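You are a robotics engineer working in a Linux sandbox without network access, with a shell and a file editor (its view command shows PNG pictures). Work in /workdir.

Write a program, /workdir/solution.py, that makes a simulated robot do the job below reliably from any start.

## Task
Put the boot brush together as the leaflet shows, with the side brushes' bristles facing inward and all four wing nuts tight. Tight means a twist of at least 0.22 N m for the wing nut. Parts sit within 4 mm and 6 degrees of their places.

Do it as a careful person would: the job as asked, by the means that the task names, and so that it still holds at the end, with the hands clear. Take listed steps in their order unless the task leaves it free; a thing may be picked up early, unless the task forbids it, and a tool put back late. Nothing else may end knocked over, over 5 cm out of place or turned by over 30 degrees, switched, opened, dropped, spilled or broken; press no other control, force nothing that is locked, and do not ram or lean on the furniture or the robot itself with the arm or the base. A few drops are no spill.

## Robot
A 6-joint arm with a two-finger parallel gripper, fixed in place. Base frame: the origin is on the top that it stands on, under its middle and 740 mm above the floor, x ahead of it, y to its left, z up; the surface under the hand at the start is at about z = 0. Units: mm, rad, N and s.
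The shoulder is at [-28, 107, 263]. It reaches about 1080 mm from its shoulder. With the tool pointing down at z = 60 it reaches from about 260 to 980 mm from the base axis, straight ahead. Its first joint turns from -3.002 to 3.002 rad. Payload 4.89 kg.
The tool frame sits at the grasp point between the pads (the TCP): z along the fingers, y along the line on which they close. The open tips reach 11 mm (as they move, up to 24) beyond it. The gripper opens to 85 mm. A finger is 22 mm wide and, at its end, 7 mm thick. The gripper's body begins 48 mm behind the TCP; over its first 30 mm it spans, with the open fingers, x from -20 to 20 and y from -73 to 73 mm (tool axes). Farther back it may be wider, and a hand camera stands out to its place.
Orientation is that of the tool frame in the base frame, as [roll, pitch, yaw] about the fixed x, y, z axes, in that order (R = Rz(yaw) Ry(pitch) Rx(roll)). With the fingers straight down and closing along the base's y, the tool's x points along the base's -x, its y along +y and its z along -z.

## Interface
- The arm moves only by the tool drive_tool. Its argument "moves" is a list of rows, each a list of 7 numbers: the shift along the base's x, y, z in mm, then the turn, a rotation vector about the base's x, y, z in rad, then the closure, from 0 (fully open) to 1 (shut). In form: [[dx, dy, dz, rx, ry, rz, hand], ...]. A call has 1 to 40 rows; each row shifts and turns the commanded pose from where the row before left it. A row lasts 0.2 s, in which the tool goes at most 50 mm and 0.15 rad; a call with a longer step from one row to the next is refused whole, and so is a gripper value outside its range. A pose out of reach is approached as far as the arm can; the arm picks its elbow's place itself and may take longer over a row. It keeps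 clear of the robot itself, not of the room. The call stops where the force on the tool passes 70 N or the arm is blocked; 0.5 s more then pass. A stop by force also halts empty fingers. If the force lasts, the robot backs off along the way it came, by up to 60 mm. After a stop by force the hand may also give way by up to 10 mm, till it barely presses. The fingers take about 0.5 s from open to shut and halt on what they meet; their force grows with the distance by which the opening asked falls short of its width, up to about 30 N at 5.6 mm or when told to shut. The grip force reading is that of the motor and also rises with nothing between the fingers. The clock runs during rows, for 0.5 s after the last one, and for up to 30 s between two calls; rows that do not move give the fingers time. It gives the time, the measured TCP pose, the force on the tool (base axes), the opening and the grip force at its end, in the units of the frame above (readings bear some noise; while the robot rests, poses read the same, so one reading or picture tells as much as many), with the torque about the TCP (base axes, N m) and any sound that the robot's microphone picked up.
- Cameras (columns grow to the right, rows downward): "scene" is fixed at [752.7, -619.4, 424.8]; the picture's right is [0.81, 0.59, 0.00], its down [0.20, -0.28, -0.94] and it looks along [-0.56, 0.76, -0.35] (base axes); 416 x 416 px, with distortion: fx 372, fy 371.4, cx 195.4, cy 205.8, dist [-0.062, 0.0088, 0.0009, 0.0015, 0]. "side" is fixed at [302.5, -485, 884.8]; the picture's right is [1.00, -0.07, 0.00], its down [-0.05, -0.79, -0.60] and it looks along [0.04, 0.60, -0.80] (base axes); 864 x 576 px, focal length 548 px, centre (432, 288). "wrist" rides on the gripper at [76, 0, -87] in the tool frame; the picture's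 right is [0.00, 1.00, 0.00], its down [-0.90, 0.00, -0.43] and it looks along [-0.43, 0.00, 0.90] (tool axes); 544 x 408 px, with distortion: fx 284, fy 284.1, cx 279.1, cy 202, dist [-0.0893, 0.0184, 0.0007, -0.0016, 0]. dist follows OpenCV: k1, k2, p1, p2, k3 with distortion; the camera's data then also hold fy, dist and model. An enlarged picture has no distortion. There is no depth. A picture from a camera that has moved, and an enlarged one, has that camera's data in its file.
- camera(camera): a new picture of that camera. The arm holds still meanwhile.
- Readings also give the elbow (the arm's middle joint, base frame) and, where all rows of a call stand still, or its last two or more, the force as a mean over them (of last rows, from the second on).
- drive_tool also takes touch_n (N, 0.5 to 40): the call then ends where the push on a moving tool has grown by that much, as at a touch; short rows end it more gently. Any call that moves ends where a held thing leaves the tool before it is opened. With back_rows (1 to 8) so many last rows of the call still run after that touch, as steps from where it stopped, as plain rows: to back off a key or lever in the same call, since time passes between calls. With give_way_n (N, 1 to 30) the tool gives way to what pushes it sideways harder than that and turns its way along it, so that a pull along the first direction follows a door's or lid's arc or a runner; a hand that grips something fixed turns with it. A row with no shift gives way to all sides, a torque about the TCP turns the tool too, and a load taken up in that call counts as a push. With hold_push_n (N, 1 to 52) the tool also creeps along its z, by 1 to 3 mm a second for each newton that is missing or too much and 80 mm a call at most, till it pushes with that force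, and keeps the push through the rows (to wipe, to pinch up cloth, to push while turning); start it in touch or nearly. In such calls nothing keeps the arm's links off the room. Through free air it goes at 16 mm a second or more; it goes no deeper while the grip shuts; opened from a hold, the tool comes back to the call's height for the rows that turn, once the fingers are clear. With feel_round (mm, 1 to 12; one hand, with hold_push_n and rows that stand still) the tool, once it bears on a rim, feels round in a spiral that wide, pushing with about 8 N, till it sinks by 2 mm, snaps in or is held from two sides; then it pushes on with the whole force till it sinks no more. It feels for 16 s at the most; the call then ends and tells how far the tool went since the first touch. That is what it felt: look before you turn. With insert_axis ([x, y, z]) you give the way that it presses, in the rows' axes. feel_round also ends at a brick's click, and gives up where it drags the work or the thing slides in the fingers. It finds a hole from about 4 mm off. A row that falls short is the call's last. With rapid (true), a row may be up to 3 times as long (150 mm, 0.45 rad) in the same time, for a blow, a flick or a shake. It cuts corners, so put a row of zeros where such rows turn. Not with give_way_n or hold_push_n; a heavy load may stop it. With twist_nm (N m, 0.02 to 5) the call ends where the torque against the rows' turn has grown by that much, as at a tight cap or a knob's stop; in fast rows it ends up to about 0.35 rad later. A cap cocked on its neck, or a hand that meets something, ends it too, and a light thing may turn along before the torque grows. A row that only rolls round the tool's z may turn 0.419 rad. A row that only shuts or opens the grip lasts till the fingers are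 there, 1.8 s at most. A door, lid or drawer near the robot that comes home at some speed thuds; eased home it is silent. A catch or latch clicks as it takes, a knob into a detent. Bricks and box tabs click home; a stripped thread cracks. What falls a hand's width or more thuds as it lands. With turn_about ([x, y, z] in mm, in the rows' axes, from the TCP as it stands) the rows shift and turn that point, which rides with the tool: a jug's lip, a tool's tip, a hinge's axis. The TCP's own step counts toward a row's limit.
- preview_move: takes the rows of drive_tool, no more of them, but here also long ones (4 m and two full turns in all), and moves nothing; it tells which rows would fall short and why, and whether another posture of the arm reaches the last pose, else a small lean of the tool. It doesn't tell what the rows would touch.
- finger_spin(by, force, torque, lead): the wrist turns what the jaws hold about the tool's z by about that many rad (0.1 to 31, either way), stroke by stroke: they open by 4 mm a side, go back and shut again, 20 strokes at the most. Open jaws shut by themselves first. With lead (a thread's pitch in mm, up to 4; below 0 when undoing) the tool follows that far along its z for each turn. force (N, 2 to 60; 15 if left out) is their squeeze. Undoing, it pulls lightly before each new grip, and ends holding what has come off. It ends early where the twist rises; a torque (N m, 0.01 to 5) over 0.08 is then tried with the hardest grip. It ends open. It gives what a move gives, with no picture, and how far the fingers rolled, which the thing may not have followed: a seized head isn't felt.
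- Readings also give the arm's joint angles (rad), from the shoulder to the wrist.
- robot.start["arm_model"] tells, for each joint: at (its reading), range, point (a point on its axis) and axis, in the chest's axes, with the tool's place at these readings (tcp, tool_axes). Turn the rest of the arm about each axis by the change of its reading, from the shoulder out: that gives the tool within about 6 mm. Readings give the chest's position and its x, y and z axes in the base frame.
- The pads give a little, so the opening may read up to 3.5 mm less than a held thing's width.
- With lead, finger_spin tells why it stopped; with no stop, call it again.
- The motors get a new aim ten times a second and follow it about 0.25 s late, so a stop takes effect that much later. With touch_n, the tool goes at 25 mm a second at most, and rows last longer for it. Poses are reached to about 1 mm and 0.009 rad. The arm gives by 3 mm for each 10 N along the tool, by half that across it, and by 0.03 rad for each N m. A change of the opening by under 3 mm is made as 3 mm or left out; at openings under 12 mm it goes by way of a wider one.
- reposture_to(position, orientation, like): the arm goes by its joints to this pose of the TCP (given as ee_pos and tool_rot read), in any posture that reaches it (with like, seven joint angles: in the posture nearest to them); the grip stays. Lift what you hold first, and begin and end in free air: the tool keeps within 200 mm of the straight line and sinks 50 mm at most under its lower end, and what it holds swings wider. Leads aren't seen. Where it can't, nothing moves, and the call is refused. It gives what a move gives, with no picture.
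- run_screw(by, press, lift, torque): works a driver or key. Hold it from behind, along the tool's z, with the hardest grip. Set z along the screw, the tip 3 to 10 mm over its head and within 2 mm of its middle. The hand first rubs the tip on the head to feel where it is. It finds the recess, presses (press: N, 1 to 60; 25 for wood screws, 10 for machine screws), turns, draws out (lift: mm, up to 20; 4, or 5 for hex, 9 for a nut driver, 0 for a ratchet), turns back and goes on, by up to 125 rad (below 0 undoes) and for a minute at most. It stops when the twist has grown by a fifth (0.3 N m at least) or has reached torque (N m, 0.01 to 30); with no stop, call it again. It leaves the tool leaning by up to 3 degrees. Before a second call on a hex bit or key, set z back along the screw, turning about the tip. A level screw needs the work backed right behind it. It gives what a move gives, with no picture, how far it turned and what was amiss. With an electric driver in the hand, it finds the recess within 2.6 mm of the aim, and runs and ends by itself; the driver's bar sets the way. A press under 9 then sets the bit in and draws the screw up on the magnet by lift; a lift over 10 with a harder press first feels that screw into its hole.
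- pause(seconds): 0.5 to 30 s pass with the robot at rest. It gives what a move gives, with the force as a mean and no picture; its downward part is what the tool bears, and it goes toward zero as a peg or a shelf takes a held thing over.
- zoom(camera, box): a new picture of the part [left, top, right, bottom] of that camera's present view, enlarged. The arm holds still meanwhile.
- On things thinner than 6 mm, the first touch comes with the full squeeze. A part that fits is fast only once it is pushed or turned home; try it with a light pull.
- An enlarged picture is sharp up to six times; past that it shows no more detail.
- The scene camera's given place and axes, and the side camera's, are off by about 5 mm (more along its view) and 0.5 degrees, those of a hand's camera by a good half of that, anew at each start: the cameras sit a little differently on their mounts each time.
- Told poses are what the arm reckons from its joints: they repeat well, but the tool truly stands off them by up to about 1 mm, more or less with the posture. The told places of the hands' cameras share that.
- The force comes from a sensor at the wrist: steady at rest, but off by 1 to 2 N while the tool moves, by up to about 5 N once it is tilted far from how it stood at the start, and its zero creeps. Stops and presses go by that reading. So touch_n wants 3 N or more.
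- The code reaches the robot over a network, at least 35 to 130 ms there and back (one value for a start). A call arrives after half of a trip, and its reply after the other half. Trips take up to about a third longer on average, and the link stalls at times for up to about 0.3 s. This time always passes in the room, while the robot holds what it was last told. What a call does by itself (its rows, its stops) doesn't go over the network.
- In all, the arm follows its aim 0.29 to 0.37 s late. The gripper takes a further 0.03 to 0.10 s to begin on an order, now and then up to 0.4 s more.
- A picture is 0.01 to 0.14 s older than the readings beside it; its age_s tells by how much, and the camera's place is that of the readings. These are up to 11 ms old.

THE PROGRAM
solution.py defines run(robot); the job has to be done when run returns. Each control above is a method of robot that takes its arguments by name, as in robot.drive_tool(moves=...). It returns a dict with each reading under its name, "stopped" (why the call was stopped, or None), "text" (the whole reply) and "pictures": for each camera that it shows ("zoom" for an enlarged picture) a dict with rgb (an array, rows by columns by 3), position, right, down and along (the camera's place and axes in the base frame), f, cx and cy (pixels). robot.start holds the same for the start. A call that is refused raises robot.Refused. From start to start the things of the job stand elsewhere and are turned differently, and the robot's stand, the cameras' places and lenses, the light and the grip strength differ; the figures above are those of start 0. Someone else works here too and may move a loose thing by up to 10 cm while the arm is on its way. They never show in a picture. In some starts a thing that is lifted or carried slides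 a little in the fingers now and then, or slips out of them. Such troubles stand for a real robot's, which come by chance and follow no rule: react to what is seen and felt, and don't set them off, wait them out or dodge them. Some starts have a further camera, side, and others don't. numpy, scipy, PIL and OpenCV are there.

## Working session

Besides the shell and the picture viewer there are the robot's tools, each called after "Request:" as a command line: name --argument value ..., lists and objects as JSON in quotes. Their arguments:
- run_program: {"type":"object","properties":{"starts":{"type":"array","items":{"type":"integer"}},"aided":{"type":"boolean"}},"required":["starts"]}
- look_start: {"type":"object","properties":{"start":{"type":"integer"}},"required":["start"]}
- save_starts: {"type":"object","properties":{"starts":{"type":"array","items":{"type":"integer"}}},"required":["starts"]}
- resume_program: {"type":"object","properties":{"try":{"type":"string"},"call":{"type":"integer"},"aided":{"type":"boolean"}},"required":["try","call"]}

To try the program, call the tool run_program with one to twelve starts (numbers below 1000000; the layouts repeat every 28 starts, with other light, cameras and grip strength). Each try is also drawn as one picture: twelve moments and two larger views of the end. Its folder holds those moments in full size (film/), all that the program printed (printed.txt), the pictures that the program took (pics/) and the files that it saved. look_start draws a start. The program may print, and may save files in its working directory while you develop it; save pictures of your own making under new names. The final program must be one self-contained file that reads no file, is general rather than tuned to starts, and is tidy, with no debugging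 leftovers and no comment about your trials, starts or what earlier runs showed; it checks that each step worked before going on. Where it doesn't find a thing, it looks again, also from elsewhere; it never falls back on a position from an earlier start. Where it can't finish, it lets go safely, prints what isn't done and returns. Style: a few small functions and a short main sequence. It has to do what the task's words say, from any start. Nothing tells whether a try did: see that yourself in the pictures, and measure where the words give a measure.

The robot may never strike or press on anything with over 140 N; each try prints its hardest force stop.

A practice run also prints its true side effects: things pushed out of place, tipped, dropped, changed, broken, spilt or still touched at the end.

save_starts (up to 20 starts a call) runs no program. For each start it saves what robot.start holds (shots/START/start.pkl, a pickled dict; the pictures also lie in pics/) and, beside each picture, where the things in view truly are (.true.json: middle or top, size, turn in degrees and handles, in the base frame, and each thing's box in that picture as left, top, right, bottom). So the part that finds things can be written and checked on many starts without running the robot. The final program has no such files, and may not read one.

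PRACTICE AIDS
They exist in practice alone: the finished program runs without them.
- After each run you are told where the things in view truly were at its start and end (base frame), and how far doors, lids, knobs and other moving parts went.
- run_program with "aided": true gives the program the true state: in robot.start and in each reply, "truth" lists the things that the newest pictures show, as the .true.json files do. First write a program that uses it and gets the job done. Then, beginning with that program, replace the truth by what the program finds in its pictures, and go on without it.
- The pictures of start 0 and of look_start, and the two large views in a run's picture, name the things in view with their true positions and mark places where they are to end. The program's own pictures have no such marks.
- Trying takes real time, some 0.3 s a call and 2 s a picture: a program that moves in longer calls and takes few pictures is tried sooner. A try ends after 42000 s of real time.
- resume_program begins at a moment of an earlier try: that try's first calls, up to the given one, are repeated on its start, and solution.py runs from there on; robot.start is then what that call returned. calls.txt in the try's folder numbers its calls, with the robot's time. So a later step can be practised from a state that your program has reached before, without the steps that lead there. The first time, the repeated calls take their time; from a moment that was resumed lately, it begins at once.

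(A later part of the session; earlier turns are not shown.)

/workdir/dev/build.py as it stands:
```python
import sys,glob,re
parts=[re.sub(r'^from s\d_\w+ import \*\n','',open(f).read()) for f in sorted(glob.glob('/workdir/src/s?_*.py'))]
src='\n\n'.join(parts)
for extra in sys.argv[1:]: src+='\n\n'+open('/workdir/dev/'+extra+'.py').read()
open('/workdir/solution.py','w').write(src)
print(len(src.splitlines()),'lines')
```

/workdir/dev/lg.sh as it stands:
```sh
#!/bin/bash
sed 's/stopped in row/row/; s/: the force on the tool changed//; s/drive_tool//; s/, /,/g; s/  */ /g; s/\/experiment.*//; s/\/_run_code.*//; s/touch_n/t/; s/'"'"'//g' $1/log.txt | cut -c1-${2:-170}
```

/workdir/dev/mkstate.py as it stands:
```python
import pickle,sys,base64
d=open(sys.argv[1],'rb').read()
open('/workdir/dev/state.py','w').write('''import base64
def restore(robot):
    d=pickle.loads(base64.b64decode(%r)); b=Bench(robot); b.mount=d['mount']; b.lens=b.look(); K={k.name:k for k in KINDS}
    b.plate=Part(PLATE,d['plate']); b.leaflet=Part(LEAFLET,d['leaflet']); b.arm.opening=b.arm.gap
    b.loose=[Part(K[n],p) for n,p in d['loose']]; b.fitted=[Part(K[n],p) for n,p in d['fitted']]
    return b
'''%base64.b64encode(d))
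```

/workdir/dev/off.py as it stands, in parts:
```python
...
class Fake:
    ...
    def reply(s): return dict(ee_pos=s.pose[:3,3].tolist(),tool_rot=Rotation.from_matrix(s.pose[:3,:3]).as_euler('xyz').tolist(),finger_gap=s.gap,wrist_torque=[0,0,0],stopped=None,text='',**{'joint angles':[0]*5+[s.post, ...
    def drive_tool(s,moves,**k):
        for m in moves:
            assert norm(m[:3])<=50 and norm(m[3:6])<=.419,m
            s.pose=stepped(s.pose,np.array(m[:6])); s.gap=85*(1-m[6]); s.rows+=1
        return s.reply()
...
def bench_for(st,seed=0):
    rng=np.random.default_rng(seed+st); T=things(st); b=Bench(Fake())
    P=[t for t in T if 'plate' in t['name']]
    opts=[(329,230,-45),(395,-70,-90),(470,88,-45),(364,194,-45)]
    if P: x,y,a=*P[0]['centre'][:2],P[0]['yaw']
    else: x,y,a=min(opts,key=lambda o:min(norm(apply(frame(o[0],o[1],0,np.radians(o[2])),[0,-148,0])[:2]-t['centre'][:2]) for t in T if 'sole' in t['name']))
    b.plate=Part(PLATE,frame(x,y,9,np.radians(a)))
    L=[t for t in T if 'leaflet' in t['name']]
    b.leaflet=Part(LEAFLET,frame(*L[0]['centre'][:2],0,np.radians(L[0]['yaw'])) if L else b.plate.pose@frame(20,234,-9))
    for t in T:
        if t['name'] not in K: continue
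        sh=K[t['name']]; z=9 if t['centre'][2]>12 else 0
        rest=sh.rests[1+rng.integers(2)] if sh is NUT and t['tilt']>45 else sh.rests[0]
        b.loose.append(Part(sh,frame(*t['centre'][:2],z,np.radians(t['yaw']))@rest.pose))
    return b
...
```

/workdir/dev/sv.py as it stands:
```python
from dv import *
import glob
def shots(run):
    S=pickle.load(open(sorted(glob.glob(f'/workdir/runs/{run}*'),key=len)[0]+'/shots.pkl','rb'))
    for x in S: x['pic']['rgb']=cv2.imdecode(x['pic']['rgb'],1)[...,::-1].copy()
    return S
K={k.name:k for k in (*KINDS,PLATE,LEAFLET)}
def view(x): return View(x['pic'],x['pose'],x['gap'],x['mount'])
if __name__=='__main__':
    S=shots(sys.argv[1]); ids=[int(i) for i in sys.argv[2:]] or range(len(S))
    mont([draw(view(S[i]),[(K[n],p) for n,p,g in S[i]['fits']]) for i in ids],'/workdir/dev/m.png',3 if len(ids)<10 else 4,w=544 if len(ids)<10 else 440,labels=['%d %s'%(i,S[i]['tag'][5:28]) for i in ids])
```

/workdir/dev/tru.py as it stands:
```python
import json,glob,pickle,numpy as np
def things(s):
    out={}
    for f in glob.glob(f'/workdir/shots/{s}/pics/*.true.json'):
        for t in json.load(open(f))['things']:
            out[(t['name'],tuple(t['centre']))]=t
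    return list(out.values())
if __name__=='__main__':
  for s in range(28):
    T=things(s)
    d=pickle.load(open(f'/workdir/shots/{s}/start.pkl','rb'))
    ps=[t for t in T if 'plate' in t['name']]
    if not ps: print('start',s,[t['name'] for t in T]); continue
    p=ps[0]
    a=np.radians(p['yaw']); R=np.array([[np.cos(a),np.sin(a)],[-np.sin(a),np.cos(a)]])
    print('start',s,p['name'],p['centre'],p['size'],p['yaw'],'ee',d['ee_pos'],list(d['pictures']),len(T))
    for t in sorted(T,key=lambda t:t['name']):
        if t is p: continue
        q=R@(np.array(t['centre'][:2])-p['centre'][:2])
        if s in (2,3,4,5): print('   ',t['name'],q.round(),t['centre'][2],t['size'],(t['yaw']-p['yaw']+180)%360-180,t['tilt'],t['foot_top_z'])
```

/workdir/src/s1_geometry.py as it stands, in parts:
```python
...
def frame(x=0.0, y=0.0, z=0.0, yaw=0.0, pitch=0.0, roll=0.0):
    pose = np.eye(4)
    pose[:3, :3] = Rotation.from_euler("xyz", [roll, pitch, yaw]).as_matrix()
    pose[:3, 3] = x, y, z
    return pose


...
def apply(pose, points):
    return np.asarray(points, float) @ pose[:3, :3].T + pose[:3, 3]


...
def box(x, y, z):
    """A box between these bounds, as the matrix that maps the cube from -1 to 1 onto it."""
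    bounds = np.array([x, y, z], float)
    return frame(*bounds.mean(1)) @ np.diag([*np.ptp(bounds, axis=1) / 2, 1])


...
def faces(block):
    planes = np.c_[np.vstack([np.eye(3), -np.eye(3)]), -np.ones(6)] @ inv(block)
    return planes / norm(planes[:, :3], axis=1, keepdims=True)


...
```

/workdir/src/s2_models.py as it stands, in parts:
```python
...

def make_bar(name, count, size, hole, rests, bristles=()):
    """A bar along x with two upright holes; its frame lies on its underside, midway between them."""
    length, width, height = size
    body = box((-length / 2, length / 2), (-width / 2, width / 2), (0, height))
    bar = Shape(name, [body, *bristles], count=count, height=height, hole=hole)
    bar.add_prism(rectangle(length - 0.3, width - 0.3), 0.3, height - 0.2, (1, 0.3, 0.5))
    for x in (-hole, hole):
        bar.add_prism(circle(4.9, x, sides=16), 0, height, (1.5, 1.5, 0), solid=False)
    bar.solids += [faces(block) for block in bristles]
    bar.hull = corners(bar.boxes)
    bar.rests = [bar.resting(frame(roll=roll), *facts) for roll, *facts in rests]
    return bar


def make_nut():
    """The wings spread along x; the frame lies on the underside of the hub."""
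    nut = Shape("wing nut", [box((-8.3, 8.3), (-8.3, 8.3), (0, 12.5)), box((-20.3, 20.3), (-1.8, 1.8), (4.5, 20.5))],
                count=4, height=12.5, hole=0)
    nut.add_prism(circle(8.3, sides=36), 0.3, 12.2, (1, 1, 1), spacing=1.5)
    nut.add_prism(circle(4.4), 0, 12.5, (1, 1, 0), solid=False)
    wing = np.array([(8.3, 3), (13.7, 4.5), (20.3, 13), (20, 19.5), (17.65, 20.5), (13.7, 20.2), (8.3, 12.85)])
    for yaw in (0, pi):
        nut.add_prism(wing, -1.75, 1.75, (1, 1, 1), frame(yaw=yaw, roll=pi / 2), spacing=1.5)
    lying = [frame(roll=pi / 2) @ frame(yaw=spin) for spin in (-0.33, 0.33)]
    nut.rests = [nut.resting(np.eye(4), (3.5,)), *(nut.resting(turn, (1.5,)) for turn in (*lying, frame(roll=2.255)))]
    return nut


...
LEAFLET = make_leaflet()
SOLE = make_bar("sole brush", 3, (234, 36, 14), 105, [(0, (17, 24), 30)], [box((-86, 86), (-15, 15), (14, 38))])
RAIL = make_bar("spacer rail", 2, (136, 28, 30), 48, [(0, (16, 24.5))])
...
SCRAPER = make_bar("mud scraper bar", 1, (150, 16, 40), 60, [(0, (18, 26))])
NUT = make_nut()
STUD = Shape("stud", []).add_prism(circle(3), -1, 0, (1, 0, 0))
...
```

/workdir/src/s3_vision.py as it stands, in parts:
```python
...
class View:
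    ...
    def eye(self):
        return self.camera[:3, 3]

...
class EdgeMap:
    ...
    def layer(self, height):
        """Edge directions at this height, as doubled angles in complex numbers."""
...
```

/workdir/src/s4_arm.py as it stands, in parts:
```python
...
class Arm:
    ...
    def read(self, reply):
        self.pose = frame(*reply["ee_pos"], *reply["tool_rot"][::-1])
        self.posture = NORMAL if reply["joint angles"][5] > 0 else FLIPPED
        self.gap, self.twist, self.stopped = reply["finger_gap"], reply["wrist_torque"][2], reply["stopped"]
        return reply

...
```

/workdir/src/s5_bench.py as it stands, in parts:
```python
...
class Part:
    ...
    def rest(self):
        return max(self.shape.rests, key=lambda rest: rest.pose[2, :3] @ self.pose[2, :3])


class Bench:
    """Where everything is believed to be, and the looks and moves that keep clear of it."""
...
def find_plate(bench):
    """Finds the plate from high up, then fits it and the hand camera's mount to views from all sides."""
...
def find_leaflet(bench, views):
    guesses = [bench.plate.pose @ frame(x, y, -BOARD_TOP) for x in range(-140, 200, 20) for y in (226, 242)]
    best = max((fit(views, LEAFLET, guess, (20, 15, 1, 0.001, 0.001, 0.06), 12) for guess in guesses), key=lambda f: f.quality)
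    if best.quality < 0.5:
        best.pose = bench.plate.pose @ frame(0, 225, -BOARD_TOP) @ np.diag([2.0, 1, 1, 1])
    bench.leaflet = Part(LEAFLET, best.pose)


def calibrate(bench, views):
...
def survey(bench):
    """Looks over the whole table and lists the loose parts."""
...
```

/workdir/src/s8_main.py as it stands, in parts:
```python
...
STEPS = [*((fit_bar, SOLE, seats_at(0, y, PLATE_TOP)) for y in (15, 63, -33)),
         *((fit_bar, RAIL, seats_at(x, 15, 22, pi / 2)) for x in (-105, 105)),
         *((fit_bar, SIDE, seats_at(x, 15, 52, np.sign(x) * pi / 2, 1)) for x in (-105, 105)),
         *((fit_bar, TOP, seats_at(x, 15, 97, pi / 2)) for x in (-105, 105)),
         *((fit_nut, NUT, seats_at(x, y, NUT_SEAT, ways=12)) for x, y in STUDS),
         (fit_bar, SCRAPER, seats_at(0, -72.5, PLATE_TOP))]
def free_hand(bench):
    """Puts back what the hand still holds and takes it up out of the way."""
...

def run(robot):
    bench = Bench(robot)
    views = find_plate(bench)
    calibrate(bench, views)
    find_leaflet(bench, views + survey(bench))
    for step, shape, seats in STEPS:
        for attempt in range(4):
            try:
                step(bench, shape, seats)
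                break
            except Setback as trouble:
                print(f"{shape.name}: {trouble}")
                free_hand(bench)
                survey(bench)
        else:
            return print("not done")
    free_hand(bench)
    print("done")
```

```bash
cd /workdir; grep -l "left the tool\|leaves the tool\|held thing" runs/01[456]*/log.txt; for r in runs/014*; do grep -n -B3 "held thing\|what it held\|left the" $r/log.txt | sed "s|^|${r#runs/014_} |" | sed 's/stopped in row/row/; s/: the force on the tool changed//; s/drive_tool//; s/, /,/g; s/  */ /g' | cut -c1-190; done | head -50; ls runs/014_start1; sed -n 60,66p runs/014_start1/calls.txt | cut -c1-200
```

```text
runs/014_start1/log.txt
runs/014_start11/log.txt
runs/014_start16/log.txt
runs/014_start2/log.txt
runs/014_start6/log.txt
runs/015_start27/log.txt
runs/015_start6/log.txt
runs/015_start7/log.txt
runs/015_start8/log.txt
runs/016_start6/log.txt
start1 4- 99.8 #52 reposture_to {} -> [398.6,-31.5,250.0] F [0.9,0.5,-0.2] M [-0.07,0.14,0.0] gap 85.2 flip/adopt/choose_plan/fit_bar/_run_code/_run_module_as_main
start1 5- 104.0 fit sole brush [17] q 0.83 d [ 0.6 -0.28 0.03 0.1 0.06 -0.04] ['pick_up','fit_bar']
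start1 6- 108.4 #59 {'touch_n': 5} -> [246.5,103.6,49.7] F [-0.1,-0.2,0.6] M [0.01,-0.02,0.02] gap 46.0 pick_up/fit_bar/_run_code/_run_module_as_main
start1 7: 115.7 #64 {} -> row 8: the held thing left the tool; [329.6,187.9,185.8] F [-0.4,-0.4,0.4] M [0.03,-0.05,-0.01] gap 0.0 line_up/fit_bar/_run_code/_run_module_as_main
start1 8: 115.7 SETBACK a move ended early (row 8: the held thing left the tool; the commanded pose is now the measured one) line_up/fit_bar/_run_code/_run_module_as_main
start11 142- 653.3 #488 {'touch_n': 6} -> row 3 [231.8,280.6,153.2] F [0.7,0.6,1.6] M [-0.02,0.03,-0.02] gap 41.7 start_thread/fit_nut/_run_code/_run_module_as_main
start11 143- 655.2 #489 {'twist_nm': 0.2} -> row 5: the torque grew by the amount [231.7,280.4,153.1] F [0.1,-0.5,1.1] M [0.09,0.03,-0.06] gap 41.7 start_thread/fit_nut/_run_code/_run_module
start11 144- 655.2 SETBACK a move ended early (row 5: the torque grew by the amount asked; the commanded pose is now the measured one) start_thread/fit_nut/_run_code/_run_module_as_main
start11 145: 657.0 #490 {'touch_n': 25} -> row 7: the held thing left the tool; [231.7,280.5,178.8] F [-0.3,-0.4,0.2] M [0.08,-0.03,-0.04] gap 0.0 free_hand/_run_code/_run_module_as_main
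start11 --
start11 174- 741.4 #559 reposture_to {} -> [398.3,-31.9,250.5] F [0.5,0.0,0.5] M [0.02,0.09,-0.01] gap 49.5 flip/adopt/choose_plan/fit_nut/_run_code/_run_module_as_main
start11 175- 750.9 fit wing nut [88] q 0.75 d [ 0.14 0.13 0.07 0.47 0.51 -0.31] ['pick_up','fit_nut']
start11 176- 755.1 #566 {'touch_n': 5} -> [94.2,340.2,38.5] F [0.6,-0.4,1.0] M [0.07,0.1,-0.01] gap 56.6 pick_up/fit_nut/_run_code/_run_module_as_main
start11 177: 761.9 #572 {} -> row 6: the held thing left the tool; [208.8,250.7,167.4] F [0.3,0.0,0.1] M [0.0,0.06,-0.03] gap 0.0 line_up/fit_nut/_run_code/_run_module_as_main
start11 178: 761.9 SETBACK a move ended early (row 6: the held thing left the tool; the commanded pose is now the measured one) line_up/fit_nut/_run_code/_run_module_as_main
start16 170- 885.9 #623 {'touch_n': 6} -> row 3 [297.3,348.2,154.5] F [0.1,1.1,-2.6] M [-0.21,0.02,0.02] gap 41.6 start_thread/fit_nut/_run_code/_run_module_as_main
start16 171- 890.6 #624 {'twist_nm': 0.2} -> row 21: the torque grew by the amount [297.7,348.0,154.3] F [0.5,2.1,0.2] M [-0.2,-0.04,-0.03] gap 41.6 start_thread/fit_nut/_run_code/_run_modul
start16 172- 890.6 SETBACK a move ended early (row 21: the torque grew by the amount asked; the commanded pose is now the measured one) start_thread/fit_nut/_run_code/_run_module_as_main
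start16 173: 892.3 #625 {'touch_n': 25} -> row 6: the held thing left the tool; [297.7,348.1,175.0] F [0.0,1.5,-0.7] M [-0.2,0.0,0.0] gap 0.0 free_hand/_run_code/_run_module_as_main
start2 185-1037.8 #768 {'touch_n': 6} -> row 3 [263.7,381.9,157.2] F [-1.3,0.6,0.2] M [0.15,-0.14,0.02] gap 41.6 start_thread/fit_nut/_run_code/_run_module_as_main
start2 186-1037.8 SETBACK the wing nut does not find its stud start_thread/fit_nut/_run_code/_run_module_as_main
start2 187-1039.9 #769 {'touch_n': 25} -> [264.2,382.4,186.0] F [-0.3,-0.5,0.3] M [0.13,-0.06,0.02] gap 41.6 free_hand/_run_code/_run_module_as_main
start2 188:1042.3 #771 {} -> row 8: the held thing left the tool; [60.4,377.7,78.5] F [-0.6,-0.6,1.0] M [0.15,-0.14,0.04] gap 3.7 travel/set_down/free_hand/_run_code/_run_module_as_main
start2 189:1042.3 SETBACK a move ended early (row 8: the held thing left the tool; the commanded pose is now the measured one) travel/set_down/free_hand/_run_code/_run_module_as_main
start2 --
start2 217- ~~~~~~~~~~~~^^^^^^
start2 218- File "solution.py",line 475,in run
start2 219- raise Setback(f"a move ended early ({self.stopped or 'out of reach'})")
start2 220:<run_path>.Setback: a move ended early (row 8: the held thing left the tool; the commanded pose is now the measured one)
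start6 48- 262.5 fit sole brush [37,38] q 0.79 d [-0.43 -0.51 -0.24 -0.49 -0.33 0.05] ['inspect','fit_bar']
start6 49- 272.9 fit sole brush [39] q 0.78 d [ 0.48 -0.02 0.07 0.01 0.21 -0.13] ['pick_up','fit_bar']
start6 50- 278.1 #193 {'touch_n': 5} -> [162.0,-338.2,43.9] F [0.4,1.6,0.5] M [-0.22,0.04,-0.01] gap 45.9 pick_up/fit_bar/_run_code/_run_module_as_main
start6 51: 292.0 #199 {} -> row 40: the held thing left the tool; [308.0,-151.0,181.4] F [0.8,0.1,-0.9] M [0.0,0.11,0.0] gap 0.0 line_up/fit_bar/_run_code/_run_module_as_main
start6 52: 292.0 SETBACK a move ended early (row 40: the held thing left the tool; the commanded pose is now the measured one) line_up/fit_bar/_run_code/_run_module_as_main
calls.txt
film
film.png
log.txt
pics
printed.txt
shots.pkl
solution.py
state1.pkl
state2.pkl
60 109.5 s drive_tool
61 111.8 s drive_tool
62 113.1 s drive_tool
63 113.2 s preview_move
64 115.7 s drive_tool
65 116.9 s drive_tool
66 118.0 s drive_tool
```

```bash
cd /workdir; sed -i 's/(395,-70,-90),(470/(395,-70,-90),(345,-70,-90),(470/' dev/off.py; python3 - <<'E'
import re
p='/workdir/src/s8_main.py'; s=open(p).read()
s=s[:s.index('def run(robot):')]+'''def assemble(bench):
    for step, shape, seats in STEPS[len(bench.fitted):]:
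        for attempt in range(4):
            try:
                if attempt:
                    free_hand(bench)
                    survey(bench)
                step(bench, shape, seats)
                break
            except Setback as trouble:
                print(f"{shape.name}: {trouble}")
        else:
            return print("not done")
    free_hand(bench)
    print("done")


def run(robot):
    bench = Bench(robot)
    views = find_plate(bench)
    calibrate(bench, views)
    find_leaflet(bench, views + survey(bench))
    assemble(bench)
'''
open(p,'w').write(s)
E
cat > dev/e12.py <<'E'
def experiment(robot):
    b=restore(robot); survey(b); assemble(b)
E
python3 dev/mkstate.py runs/014_start19/state9.pkl; python3 dev/build.py hook state e12
```

```text
1179 lines
```

Request:
resume_program --try "runs/014_start19" --call 352

```text
start 19: the program ran to its end; ended at 1285 s after 552 calls; force stops 0; side effects: none; picture: runs/017_start19/film.png
truly, at the start (base frame, mm): mud scraper bar middle [293.0, -195.0, 20.0], turned -55.0 degrees; sole brush middle [224.0, 125.0, 28.0], turned -45.0 degrees; sole brush middle [41.0, 288.0, 28.0], turned -45.0 degrees; sole brush middle [426.0, -70.0, 28.0], turned 126.0 degrees; spacer rail middle [216.0, 385.0, 24.0], turned -45.0 degrees; side brush middle [159.0, 442.0, 32.0], turned -45.0 degrees; top bar middle [103.0, 498.0, 15.0], turned -45.0 degrees; spacer rail middle [484.0, 117.0, 24.0], turned -45.0 degrees; side brush middle [541.0, 60.0, 32.0], turned 135.0 degrees; top bar middle [640.0, 57.0, 15.0], turned 125.0 degrees; wing nut middle [14.0, 417.0, 19.0], turned 45.0 degrees; wing nut middle [53.0, 378.0, 19.0], turned 45.0 degrees; wing nut middle [92.0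, 339.0, 19.0], turned 45.0 degrees; wing nut middle [131.0, 300.0, 19.0], turned 45.0 degrees; boot brush leaflet middle [498.0, 386.0, 133.0], turned -44.0 degrees; boot brush plate middle [329.0, 230.0, 67.0], turned -45.0 degrees
truly, at the end (base frame, mm): mud scraper bar middle [278.0, 178.0, 37.0], turned 135.0 degrees; sole brush middle [338.0, 240.0, 36.0], turned -45.0 degrees; sole brush middle [373.0, 275.0, 36.0], turned -45.0 degrees; sole brush middle [304.0, 206.0, 36.0], turned -45.0 degrees; spacer rail middle [265.0, 314.0, 46.0], turned -45.0 degrees; side brush middle [274.0, 304.0, 83.0], turned -45.0 degrees; top bar middle [265.0, 314.0, 112.0], turned -45.0 degrees; spacer rail middle [414.0, 165.0, 46.0], turned -45.0 degrees; side brush middle [403.0, 176.0, 83.0], turned 135.0 degrees; top bar middle [414.0, 166.0, 112.0], turned 135.0 degrees; wing nut middle [447.0, 200.0, 128.0], turned -166.0 degrees; wing nut middle [379.0, 132.0, 128.0], turned -169.0 degrees; wing nut middle [299.0, 348.0, 128.0], turned -131.0 degrees; wing nut middle [231.0, 280.0, 128.0], turned 45.0 degrees; blue work board middle [300.0, 201.0, 5.0], turned -45.0 degrees; boot brush plate middle [328.0, 229.0, 67.0], turned -45.0 degrees
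done
real 1322 s, cpu 34 s, sim 1285 s, 40 pictures
```

```bash
cd /workdir; dev/lg.sh runs/017_start19 160 | grep -v "twist_nm: 0.18} ->  *\[" | head -120
```

```text
 518.1 #9 preview would fall short: row 6,7 (row 6: the arm would meet the robots body; short by 25.0 mm and 0.017 rad; no clear posture reaches the last pose f
 541.6 #93 reposture_to {} -> [398.8,-31.7,250.2] F [0.7,-0.7,0.5] M [0.08,0.1,-0.01] gap 31.6 flip/adopt/view_from_above/survey/survey
 566.1 SURVEY mud (275,-326,-10.5|170|0) wing(-191,-90,-1.2|89|0) wing(-300,-90,-0.7|89|0) wing(-245,-90,-0.2|89|0) wing(-355,-90,-0.5|89|0)
 592.2 INSPECT wing(-191,-90,-0.8|89|0) shots 11
 603.7 #123 reposture_to {} -> [398.1,-32.1,250.2] F [1.0,-0.5,0.4] M [0.08,0.16,-0.01] gap 31.6 flip/adopt/approach/take/fit_nut/assemble
 610.1 fit wing nut [13] q 0.76 d [-0.17 -0.24 0. -0. 0. -0.2 ] [pick_up,take]
 614.5 #130 {t: 5} -> [130.9,300.9,35.9] F [0.8,-0.9,0.7] M [0.14,0.11,0.01] gap 31.6 pick_up/take/fit_nut/assemble
 623.6 fit wing nut [14] q 0.73 d [ 0.66 0.43 0.16 -0.03 -0.29 0.15] [measure_hold,line_up]
 623.6 fit wing nut [14] q 0.73 d [ 1.13 0.42 0.7 -0.22 -0.95 0.17] [measure_hold,line_up]
 623.6 fit plate [14] q 0.80 d [ 0.07 -0.38 0.01 -0. 0. -0.06] [measure_plate,line_up]
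 623.6 fit plate [14] q 0.80 d [ 0.07 -0.4 0.01 -0. 0. -0.08] [measure_plate,line_up]
 623.6 fit plate [14] q 0.80 d [ 0.07 -0.4 0.01 -0. 0. -0.08] [measure_plate,line_up]
 625.1 fit wing nut [15] q 0.73 d [-0.42 -0.12 -0.17 0.01 -0.07 -0.32] [measure_hold,start_thread]
 625.1 fit wing nut [15] q 0.73 d [-0.66 -0.13 -0.48 0.04 0.03 -0.28] [measure_hold,start_thread]
 625.1 fit stud [15] q 0.37 d [-0.08 0.12 0. 0. -0. -0. ] [measure_stud,start_thread]
 631.7 #144 {t: 5} -> row 3 [231.7,280.7,151.8] F [0.8,-0.4,1.0] M [0.04,0.14,0.0] gap 16.8 start_thread/fit_nut/assemble
 638.5 #145 {twist_nm: 0.25} -> [231.7,280.7,150.9] F [7.2,1.5,-0.1] M [0.1,-0.04,0.05] gap 16.8 start_thread/fit_nut/assemble
 639.6 #146 {t: 5} -> row 2 [231.7,280.7,150.9] F [4.9,0.6,-0.1] M [0.07,0.16,0.03] gap 16.8 start_thread/fit_nut/assemble
 742.2 #209 {twist_nm: 0.18} -> row 10: the torque grew by the amount [230.8,280.4,145.8] F [0.3,-1.2,0.7] M [0.09,0.18,-0.24] gap 16.0 roll/tighten/fit_nut/ass
 743.4 #210 {} -> [230.8,280.5,145.8] F [1.0,-0.9,0.4] M [0.09,0.09,0.23] gap 16.0 roll/tighten/fit_nut/assemble
 744.6 #211 {} -> [230.8,280.5,145.8] F [0.8,-0.5,0.7] M [-0.02,0.07,0.3] gap 16.0 roll/tighten/fit_nut/assemble
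 745.7 #212 {} -> [230.9,280.6,145.7] F [1.1,-1.1,-0.1] M [0.2,0.1,0.32] gap 16.0 roll/tighten/fit_nut/assemble
 747.0 #213 {} -> [230.9,280.7,145.7] F [1.3,-0.6,1.1] M [0.07,0.05,0.4] gap 16.0 roll/tighten/fit_nut/assemble
 748.1 #214 {} -> [231.0,280.7,145.7] F [1.6,-0.9,0.6] M [0.11,0.18,0.48] gap 16.0 roll/tighten/fit_nut/assemble
 749.3 #215 {} -> [231.0,280.7,145.7] F [1.2,-0.8,0.2] M [-0.04,0.13,0.54] gap 16.3 roll/tighten/fit_nut/assemble
 752.5 fit wing nut [16] q 0.78 d [-0.71 -0.17 -0.15 0. 0.4 3.8 ] [confirm,confirm]
 752.5 FITTED wing nut call 219 real 394
 761.4 INSPECT wing(-245,-90,-0.7|90|0) shots 17
 766.8 fit wing nut [19] q 0.73 d [ 0.03 -0.07 0. 0. 0. -0.01] [pick_up,take]
 771.1 #232 {t: 5} -> [92.8,339.4,36.0] F [0.8,-0.8,0.4] M [0.11,0.12,0.01] gap 32.8 pick_up/take/fit_nut/assemble
 778.5 fit wing nut [20] q 0.86 d [ 0.44 -0.11 -0.15 -0. 0.15 -0.25] [measure_hold,line_up]
 778.5 fit wing nut [20] q 0.85 d [ 0.6 -0.1 -0.55 -0.04 1.67 -0.28] [measure_hold,line_up]
 778.5 fit plate [20] q 0.84 d [-0.06 0.52 -0.02 -0. -0. -0.02] [measure_plate,line_up]
 778.5 fit plate [20] q 0.84 d [-0.06 0.52 -0.02 -0. -0. -0.02] [measure_plate,line_up]
 778.5 fit plate [20] q 0.84 d [-0.06 0.53 -0.02 -0. -0. -0.02] [measure_plate,line_up]
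 780.0 fit wing nut [21] q 0.81 d [-0.04 -0.21 -0.31 0.16 0.56 -0.29] [measure_hold,start_thread]
 780.0 fit wing nut [21] q 0.81 d [ 0.33 -0.12 -0.96 0.5 1.54 -0.37] [measure_hold,start_thread]
 780.0 fit stud [21] q 0.48 d [-0.15 -0.5 -0. 0. 0. -0. ] [measure_stud,start_thread]
 788.7 #249 {t: 5} -> row 3 [297.6,348.5,151.7] F [1.0,-0.5,1.7] M [0.11,0.22,0.01] gap 16.8 start_thread/fit_nut/assemble
 795.5 #250 {twist_nm: 0.25} -> [300.7,347.4,150.9] F [2.7,4.7,1.1] M [0.07,0.05,0.03] gap 16.8 start_thread/fit_nut/assemble
 796.6 #251 {t: 5} -> row 2 [300.7,347.5,150.9] F [0.9,0.6,0.8] M [0.04,0.1,-0.04] gap 16.8 start_thread/fit_nut/assemble
 905.8 #310 {twist_nm: 0.18} -> row 10: the torque grew by the amount [299.7,348.4,145.9] F [0.5,-0.5,0.3] M [0.1,0.07,-0.26] gap 16.0 roll/tighten/fit_nut/asse
 907.0 #311 {} -> [299.6,348.4,145.9] F [0.2,0.0,0.6] M [-0.06,-0.01,0.17] gap 15.6 roll/tighten/fit_nut/assemble
 908.2 #312 {} -> [299.6,348.4,145.9] F [0.9,-0.5,0.4] M [0.03,0.09,0.32] gap 16.0 roll/tighten/fit_nut/assemble
 909.4 #313 {} -> [299.6,348.4,145.9] F [0.7,-0.6,0.7] M [-0.06,0.05,0.35] gap 16.0 roll/tighten/fit_nut/assemble
 910.6 #314 {} -> [299.5,348.3,145.9] F [0.3,-0.5,0.6] M [0.0,0.04,0.46] gap 16.0 roll/tighten/fit_nut/assemble
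 911.8 #315 {} -> [299.5,348.3,145.9] F [0.9,-0.4,1.4] M [0.0,0.09,0.46] gap 16.0 roll/tighten/fit_nut/assemble
 915.0 fit wing nut [22] q 0.74 d [-0.79 -0.04 -0.27 0.01 0.06 3.35] [confirm,confirm]
 915.0 FITTED wing nut call 319 real 699
 924.9 INSPECT wing(-300,-90,-1.1|90|0) shots 23
 930.4 fit wing nut [25] q 0.75 d [ 0.41 0.17 -0. 0.01 0. -0.06] [pick_up,take]
 934.8 #332 {t: 5} -> [53.1,378.2,36.2] F [0.4,-0.4,0.6] M [0.03,0.05,-0.01] gap 32.8 pick_up/take/fit_nut/assemble
 941.9 fit wing nut [26] q 0.84 d [ 0.13 -0.45 0.04 0.07 -0.6 -0.95] [measure_hold,line_up]
 941.9 fit wing nut [26] q 0.84 d [ 0.26 -0.38 0.01 0.33 -1.14 -0.96] [measure_hold,line_up]
 941.9 fit plate [26] q 0.91 d [ 0.04 -0.04 -0.02 0. 0. -0.04] [measure_plate,line_up]
 941.9 fit plate [26] q 0.91 d [ 0.06 0.01 -0.02 0. 0. -0.08] [measure_plate,line_up]
 941.9 fit plate [26] q 0.91 d [ 0.07 0.02 -0.02 0. 0. -0.09] [measure_plate,line_up]
 943.5 fit wing nut [27] q 0.82 d [-0.73 0.27 0.05 0.01 0.12 0.38] [measure_hold,start_thread]
 943.5 fit wing nut [27] q 0.83 d [-0.8 0.27 0.13 0.02 0.19 0.42] [measure_hold,start_thread]
 943.5 fit stud [27] q 0.81 d [-0.2 -0.5 -0. -0. -0. -0. ] [measure_stud,start_thread]
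 948.0 #344 {t: 5} -> row 3 [379.9,131.7,151.8] F [0.4,-0.2,1.2] M [0.01,0.06,0.0] gap 16.8 start_thread/fit_nut/assemble
 958.4 #345 {twist_nm: 0.25} -> [379.2,132.0,150.8] F [4.8,1.4,0.7] M [0.02,0.14,0.05] gap 16.8 start_thread/fit_nut/assemble
 959.6 #346 {t: 5} -> row 2 [379.2,132.0,150.8] F [1.3,0.0,0.2] M [0.0,0.08,0.0] gap 16.8 start_thread/fit_nut/assemble
1061.5 #408 {twist_nm: 0.18} -> row 10: the torque grew by the amount [378.5,131.3,145.8] F [0.9,-0.3,0.7] M [0.05,0.1,-0.23] gap 16.0 roll/tighten/fit_nut/asse
1062.7 #409 {} -> [378.4,131.4,145.8] F [0.5,0.0,0.7] M [0.01,0.11,0.22] gap 15.6 roll/tighten/fit_nut/assemble
1063.9 #410 {} -> [378.5,131.5,145.8] F [0.5,-0.6,0.4] M [0.09,0.02,0.22] gap 16.0 roll/tighten/fit_nut/assemble
1065.1 #411 {} -> [378.6,131.5,145.8] F [1.0,-0.6,0.8] M [0.1,0.08,0.37] gap 16.0 roll/tighten/fit_nut/assemble
1066.3 #412 {} -> [378.7,131.6,145.8] F [1.4,-0.5,0.7] M [-0.03,0.17,0.42] gap 16.0 roll/tighten/fit_nut/assemble
1067.5 #413 {} -> [378.7,131.6,145.8] F [1.5,-0.7,2.3] M [0.01,0.14,0.37] gap 16.0 roll/tighten/fit_nut/assemble
1068.7 #414 {} -> [378.9,131.6,145.8] F [1.8,-0.9,0.2] M [0.02,0.2,0.55] gap 16.3 roll/tighten/fit_nut/assemble
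1069.9 #415 {} -> [378.9,131.6,145.8] F [4.6,0.2,1.1] M [0.03,0.22,0.59] gap 16.3 roll/tighten/fit_nut/assemble
1073.1 fit wing nut [28] q 0.76 d [-0.95 0. -0.44 0.12 0.16 3.73] [confirm,confirm]
1073.1 FITTED wing nut call 419 real 985
1088.2 INSPECT wing(-355,-90,-1.6|89|0) shots 29
1098.1 fit wing nut [31] q 0.76 d [ 0.5 0.03 -0. 0. 0. 0.37] [pick_up,take]
1102.5 #432 {t: 5} -> [13.7,416.8,36.6] F [0.7,-0.2,0.7] M [0.02,0.1,0.01] gap 32.8 pick_up/take/fit_nut/assemble
1113.5 fit wing nut [32] q 0.79 d [ 0.29 -0.23 0.11 0.07 -0.82 -0.48] [measure_hold,line_up]
1113.5 fit wing nut [32] q 0.78 d [ 0.27 -0.17 0.27 0.37 -1.48 -0.5 ] [measure_hold,line_up]
1113.5 fit plate [32] q 0.78 d [ 0.52 0.55 -0.04 0. 0. 0.05] [measure_plate,line_up]
1113.5 fit plate [32] q 0.78 d [ 0.55 0.57 -0.04 0. 0. 0.05] [measure_plate,line_up]
1113.5 fit plate [32] q 0.78 d [ 0.56 0.57 -0.04 0. 0. 0.05] [measure_plate,line_up]
1116.0 fit wing nut [33] q 0.77 d [ 0.26 0.25 0.41 0.03 -0.41 0.41] [measure_hold,start_thread]
1116.0 fit wing nut [33] q 0.80 d [-0.24 0.25 1.05 0.13 -0.19 0.41] [measure_hold,start_thread]
1116.0 fit stud [33] q 0.71 d [-0.24 -0.18 -0. 0. -0. -0. ] [measure_stud,start_thread]
1124.6 #452 {t: 5} -> row 3 [447.8,199.2,150.0] F [1.1,-0.1,0.7] M [0.03,0.13,0.01] gap 16.8 start_thread/fit_nut/assemble
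1131.4 #453 {twist_nm: 0.25} -> [447.1,199.9,149.4] F [0.9,-0.6,0.5] M [0.11,0.08,0.02] gap 16.8 start_thread/fit_nut/assemble
1132.6 #454 {t: 5} -> row 2 [447.1,199.9,149.4] F [0.6,-0.7,-0.1] M [0.08,0.09,-0.02] gap 16.8 start_thread/fit_nut/assemble
1223.6 #505 {twist_nm: 0.18} -> row 9: the torque grew by the amount [448.0,199.2,145.7] F [0.7,-0.5,0.8] M [0.05,0.09,-0.2] gap 15.6 roll/tighten/fit_nut/assem
1224.8 #506 {} -> [448.0,199.2,145.7] F [0.5,-1.2,0.9] M [0.06,0.08,0.23] gap 16.0 roll/tighten/fit_nut/assemble
1226.0 #507 {} -> [448.1,199.2,145.7] F [0.6,-1.2,0.4] M [0.13,0.05,0.3] gap 16.0 roll/tighten/fit_nut/assemble
1227.2 #508 {} -> [448.0,199.2,145.7] F [0.6,-1.2,0.6] M [0.07,0.1,0.35] gap 16.0 roll/tighten/fit_nut/assemble
1228.4 #509 {} -> [447.9,199.2,145.7] F [0.1,-1.4,0.7] M [0.16,0.11,0.34] gap 16.0 roll/tighten/fit_nut/assemble
1229.6 #510 {} -> [447.8,199.2,145.7] F [1.0,-1.0,0.6] M [0.02,0.21,0.48] gap 16.0 roll/tighten/fit_nut/assemble
1230.8 #511 {} -> [447.8,199.2,145.7] F [-0.1,-1.9,0.5] M [0.24,-0.08,0.45] gap 16.3 roll/tighten/fit_nut/assemble
1233.9 fit wing nut [34] q 0.73 d [-0.56 -0.21 -0.45 0.1 0.18 3.45] [confirm,confirm]
1233.9 FITTED wing nut call 515 real 1265
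1240.6 INSPECT mud (275,-325,-10.1|170|0) shots 35
1246.3 fit mud scraper bar [37] q 0.92 d [-0.09 -0.04 0. 0. -0.02 0.07] [pick_up,take]
1250.7 #528 {t: 5} -> [292.5,-195.2,42.4] F [0.7,-0.8,1.1] M [0.09,0.1,-0.01] gap 31.6 pick_up/take/fit_bar/assemble
1262.2 fit mud scraper bar [38] q 0.78 d [-0.28 -0.1 0.19 0.01 0.57 -0.05] [measure_hold,line_up]
1262.2 fit mud scraper bar [38] q 0.84 d [-1.19 -0.11 1.45 0.01 1. 0.05] [measure_hold,line_up]
1262.2 fit plate [38] q 0.90 d [ 0.3 -0.01 0.01 -0. -0. -0.02] [measure_plate,line_up]
1262.2 fit plate [38] q 0.90 d [ 0.34 -0.02 0.01 -0. -0. -0.04] [measure_plate,line_up]
1262.2 fit plate [38] q 0.90 d [ 0.35 -0.02 0.01 -0. -0. -0.04] [measure_plate,line_up]
1273.4 #545 {t: 12} -> [277.4,178.2,75.5] F [1.0,-0.8,-1.5] M [0.1,0.12,0.0] gap 16.0 slide_on/fit_bar/assemble
1275.6 #546 {t: 10} -> row 6 [277.7,178.3,57.4] F [0.7,-0.8,-1.3] M [0.1,0.09,0.02] gap 16.0 slide_on/fit_bar/assemble
1279.0 #548 {t: 15} -> [278.0,178.5,82.6] F [1.2,-0.7,0.2] M [0.08,0.15,0.0] gap 21.2 let_go/fit_bar/assemble
1280.0 fit mud scraper bar [39] q 0.88 d [ 0.42 0.28 -0.41 -0.07 0.42 -0.22] [confirm,confirm]
1280.0 FITTED mud scraper bar call 550 real 1318
1284.9 #552 {t: 20} -> [277.7,178.3,170.8] F [0.8,-0.4,0.4] M [0.04,0.1,-0.01] gap 26.4 free_hand/assemble
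```

View /workdir/runs/017_start19/film.png

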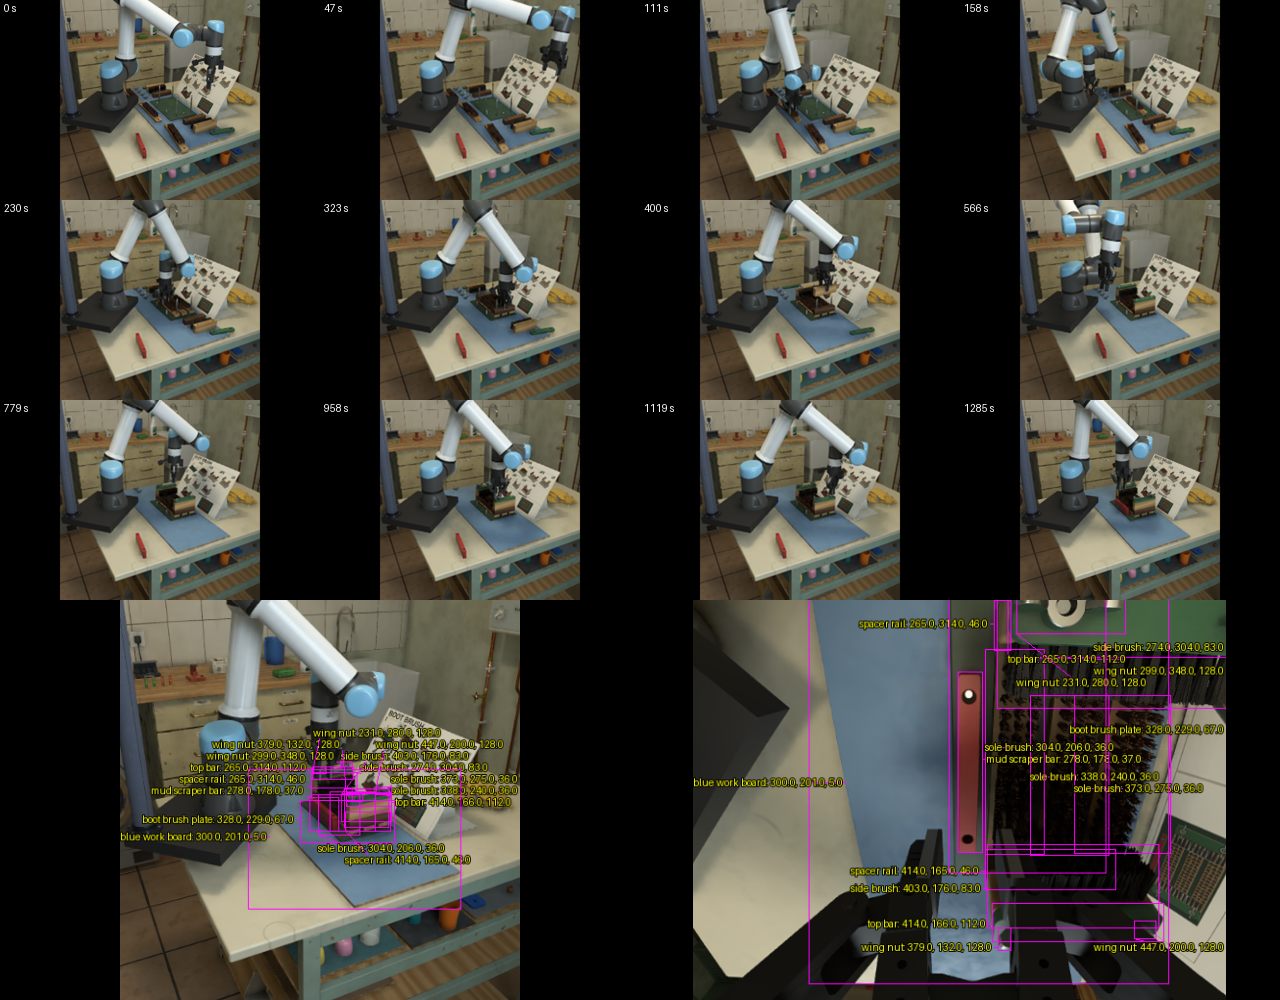

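```bash
cd /workdir; cat dev/e11.py; cat dev/sv2.py; for r in runs/016_start6 runs/016_start7 runs/016_start8 runs/016_start22; do echo $r; dev/lg.sh $r 150 | grep -v "preview\|^ *[0-9.]* fit" | tail -14; done
```

```text
def experiment(robot):
    b=Bench(robot); views=find_plate(b); calibrate(b,views); find_leaflet(b,views+survey(b))
    for k,nut in enumerate([p for p in b.loose if p.shape is NUT and tilt(p.pose)>.5]):
        try:
            inspect(b,nut)
            for m in range(3):
                if tilt(nut.pose)<.5: break
                t=_time.process_time(); ok=rearrange(b,nut); log('REARRANGE',ok,'gap',nut.__dict__.get('width'),'cpu %.0f'%(_time.process_time()-t))
                if not ok: break
                inspect(b,nut)
        except Setback: free_hand(b)
from sv import *
ims=[];labs=[]
for a in sys.argv[1:]:
    run,ids=a.split(':'); S=shots(run)
    for i in map(int,ids.split(',')):
        ims.append(draw(view(S[i]),[(K[n],p) for n,p,g in S[i]['fits']])); labs.append('%s %d %s'%(run[4:],i,S[i]['tag'][:18]))
mont(ims,'/workdir/dev/m.png',3 if len(ims)<10 else 4,w=544 if len(ims)<10 else 410,labels=labs)
runs/016_start6
 53.2 SURVEY mud (323,-156,-0.1|178|0) side(-271,30,-0.2|-90|0) spac(190,30,-0.1|90|0) spac(-190,30,-0.6|89|0) sole(0,-148,-0.4|0|0) side(260,124,-9.0
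 95.4 INSPECT wing(-246,-112,-0.9|2|89) shots 15
 107.8 #52 reposture_to {} -> [296.9,-243.8,250.4] F [1.1,1.2,0.4] M [-0.17,0.16,0.01] gap 85.3 flip/adopt/approach/rearrange
 124.7 #60 {t: 5} -> row 12 [279.1,175.9,31.8] F [-0.1,2.2,1.0] M [-0.24,-0.02,-0.03] gap 51.3 pick_up/rearrange
 144.7 #70 {t: 4} -> row 5: the held thing left the tool; [340.1,-339.6,32.0] F [-0.5,3.2,1.4] M [-0.27,0.14,-0.27] gap 0.0 set_down/rearrange
 149.0 #73 {t: 15} -> [340.2,-339.7,57.0] F [0.7,4.5,-1.8] M [-0.51,-0.07,-0.41] gap 45.9 let_go/set_down/rearrange
 150.0 REARRANGE True gap 40.5 cpu 0
 156.9 INSPECT wing(243,-78,-0.6|-129|0) shots 18
 166.7 INSPECT wing(-373,-104,-0.5|-147|89) shots 20
 166.7 REARRANGE False gap None cpu 2
 176.6 INSPECT wing(-314,-73,-0.6|-94|89) shots 22
 176.6 REARRANGE False gap None cpu 2
runs/016_start7
 ~~~~~~~~~~~^^^^^^^^^^^^^^^
 File "solution.py",line 483,in follow
 reply = self.read(self.robot.(moves=self.rows(piece),**stops))
 ~~~~~~~~~~~~~~~~~~~~~^^^^^^^^^^^^^^^^^^^^^^^^^^^^^^^^^
 File "solution.py",line 1112,in call
 s.n+=1; out=getattr(s.r,name)(**kw); STATE[clock]=out.get(clock,STATE.get(clock,0)); STATE[last]=out
 ~~~~~~~~~~~~~~~~~^^^^^^
 ~~~~~~~~~~~~^^
Refused: row 2 steps farther than a row can; nothing moved

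runs/016_start8
 ~~~~~~~~~~~^^^^^^^^^^^^^^^
 File "solution.py",line 483,in follow
 reply = self.read(self.robot.(moves=self.rows(piece),**stops))
 ~~~~~~~~~~~~~~~~~~~~~^^^^^^^^^^^^^^^^^^^^^^^^^^^^^^^^^
 File "solution.py",line 1112,in call
 s.n+=1; out=getattr(s.r,name)(**kw); STATE[clock]=out.get(clock,STATE.get(clock,0)); STATE[last]=out
 ~~~~~~~~~~~~~~~~~^^^^^^
 ~~~~~~~~~~~~^^
Refused: row 2 steps farther than a row can; nothing moved

runs/016_start22
 53.1 SURVEY side(271,31,0.2|90|0) mud (237,-85,0.4|8|0) spac(-194,13,-0.1|101|0) side(-271,30,0.1|-89|0) spac(190,31,-0.0|90|0) sole(0,-147,0.3|0|0) 
 91.0 INSPECT wing(-297,-211,-8.3|173|88) shots 15
 91.0 REARRANGE False gap None cpu 1
 100.1 INSPECT wing(-358,-101,0.5|90|90) shots 17
 100.1 REARRANGE False gap None cpu 1
```

```bash
cd /workdir; cp -r src dev/src_v2; python3 - <<'E'
def sub(p,a,b):
    s=open(p).read(); assert s.count(a)==1,(p,a,s.count(a)); open(p,'w').write(s.replace(a,b))
def between(p,a,b,new):
    s=open(p).read(); i=s.index(a); j=s.index(b,i) if b else len(s); open(p,'w').write(s[:i]+new+s[j:])
M='src/s2_models.py'
sub(M,'''def make_bar(name, count, size, hole, rests, bristles=()):
    """A bar along x with two upright holes; its frame lies on its underside, midway between them."""''','''def make_bar(name, count, size, hole, rests, bristles=(), twin=np.eye(4)):
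    """A bar along x with two upright holes; its frame lies on its underside, midway between them.

    `twin` turns a brush so that its body stays where it is and its bristles point the other way.
    """''')
sub(M,"count=count, height=height, hole=hole)","count=count, height=height, hole=hole, twin=twin)")
between(M,'SOLE = make_bar','NUT = make_nut()','''SOLE = make_bar("sole brush", 3, (234, 36, 14), 105, [(0, (17, 24), 30), (pi / 2, (22,), None, -0.9), (pi, (26,), None, -0.9)],
                [box((-86, 86), (-15, 15), (14, 38))], frame(z=14, pitch=pi))
RAIL = make_bar("spacer rail", 2, (136, 28, 30), 48, [(0, (16, 24.5)), (pi / 2, (18,), None, -0.95)])
SIDE = make_bar("side brush", 2, (136, 24, 45), 48, [(0, (18, 29)), (pi / 2, (17,), None, -1.0), (-pi / 2, (36,), None, 0.9)],
                [box((-62, 62), (12, 42), (4, 41))], frame(yaw=pi))
TOP = make_bar("top bar", 2, (136, 28, 12), 48, [(0, (2.5,)), (pi / 2, (17,), None, -0.7)])
SCRAPER = make_bar("mud scraper bar", 1, (150, 16, 40), 60, [(0, (18, 26)), (pi / 2, (2.5,), None, -pi / 2)])
''')
sub(M,"count=4, height=12.5, hole=0)","count=4, height=12.5, hole=0, twin=np.eye(4))")

V='src/s3_vision.py'
s=open(V).read()
s+='''
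    def hunt(self, shape, known):
        """Poses at any height and slope, off the known boxes, at which the shape's upper edges find edges.

        Random trials start from the clearest edges of the map, and the best of them are refined.
        """
        random, heights = np.random.default_rng(0), np.arange(0, 170, 3)
        field = np.array([self.layer(height) for height in heights], np.complex64)
        origin, pitch = np.array([self.x[0, 0], self.y[0, 0], 0]), np.array([self.cell, self.cell, 3])
        cells = np.argwhere(abs(field) > 0.1)
        for block in known:
            inside = (apply(faces(block) @ self.area, origin + cells[:, ::-1] * pitch) < 2).all(1)
            field[tuple(cells[inside].T)] = 0
        clear = np.argwhere(abs(field) > 0.5)
        return [pose for rest in shape.rests for pose in self.climb(field, clear, shape, rest.pose, random)]
'''
E
echo
```

```text
(no output)
```

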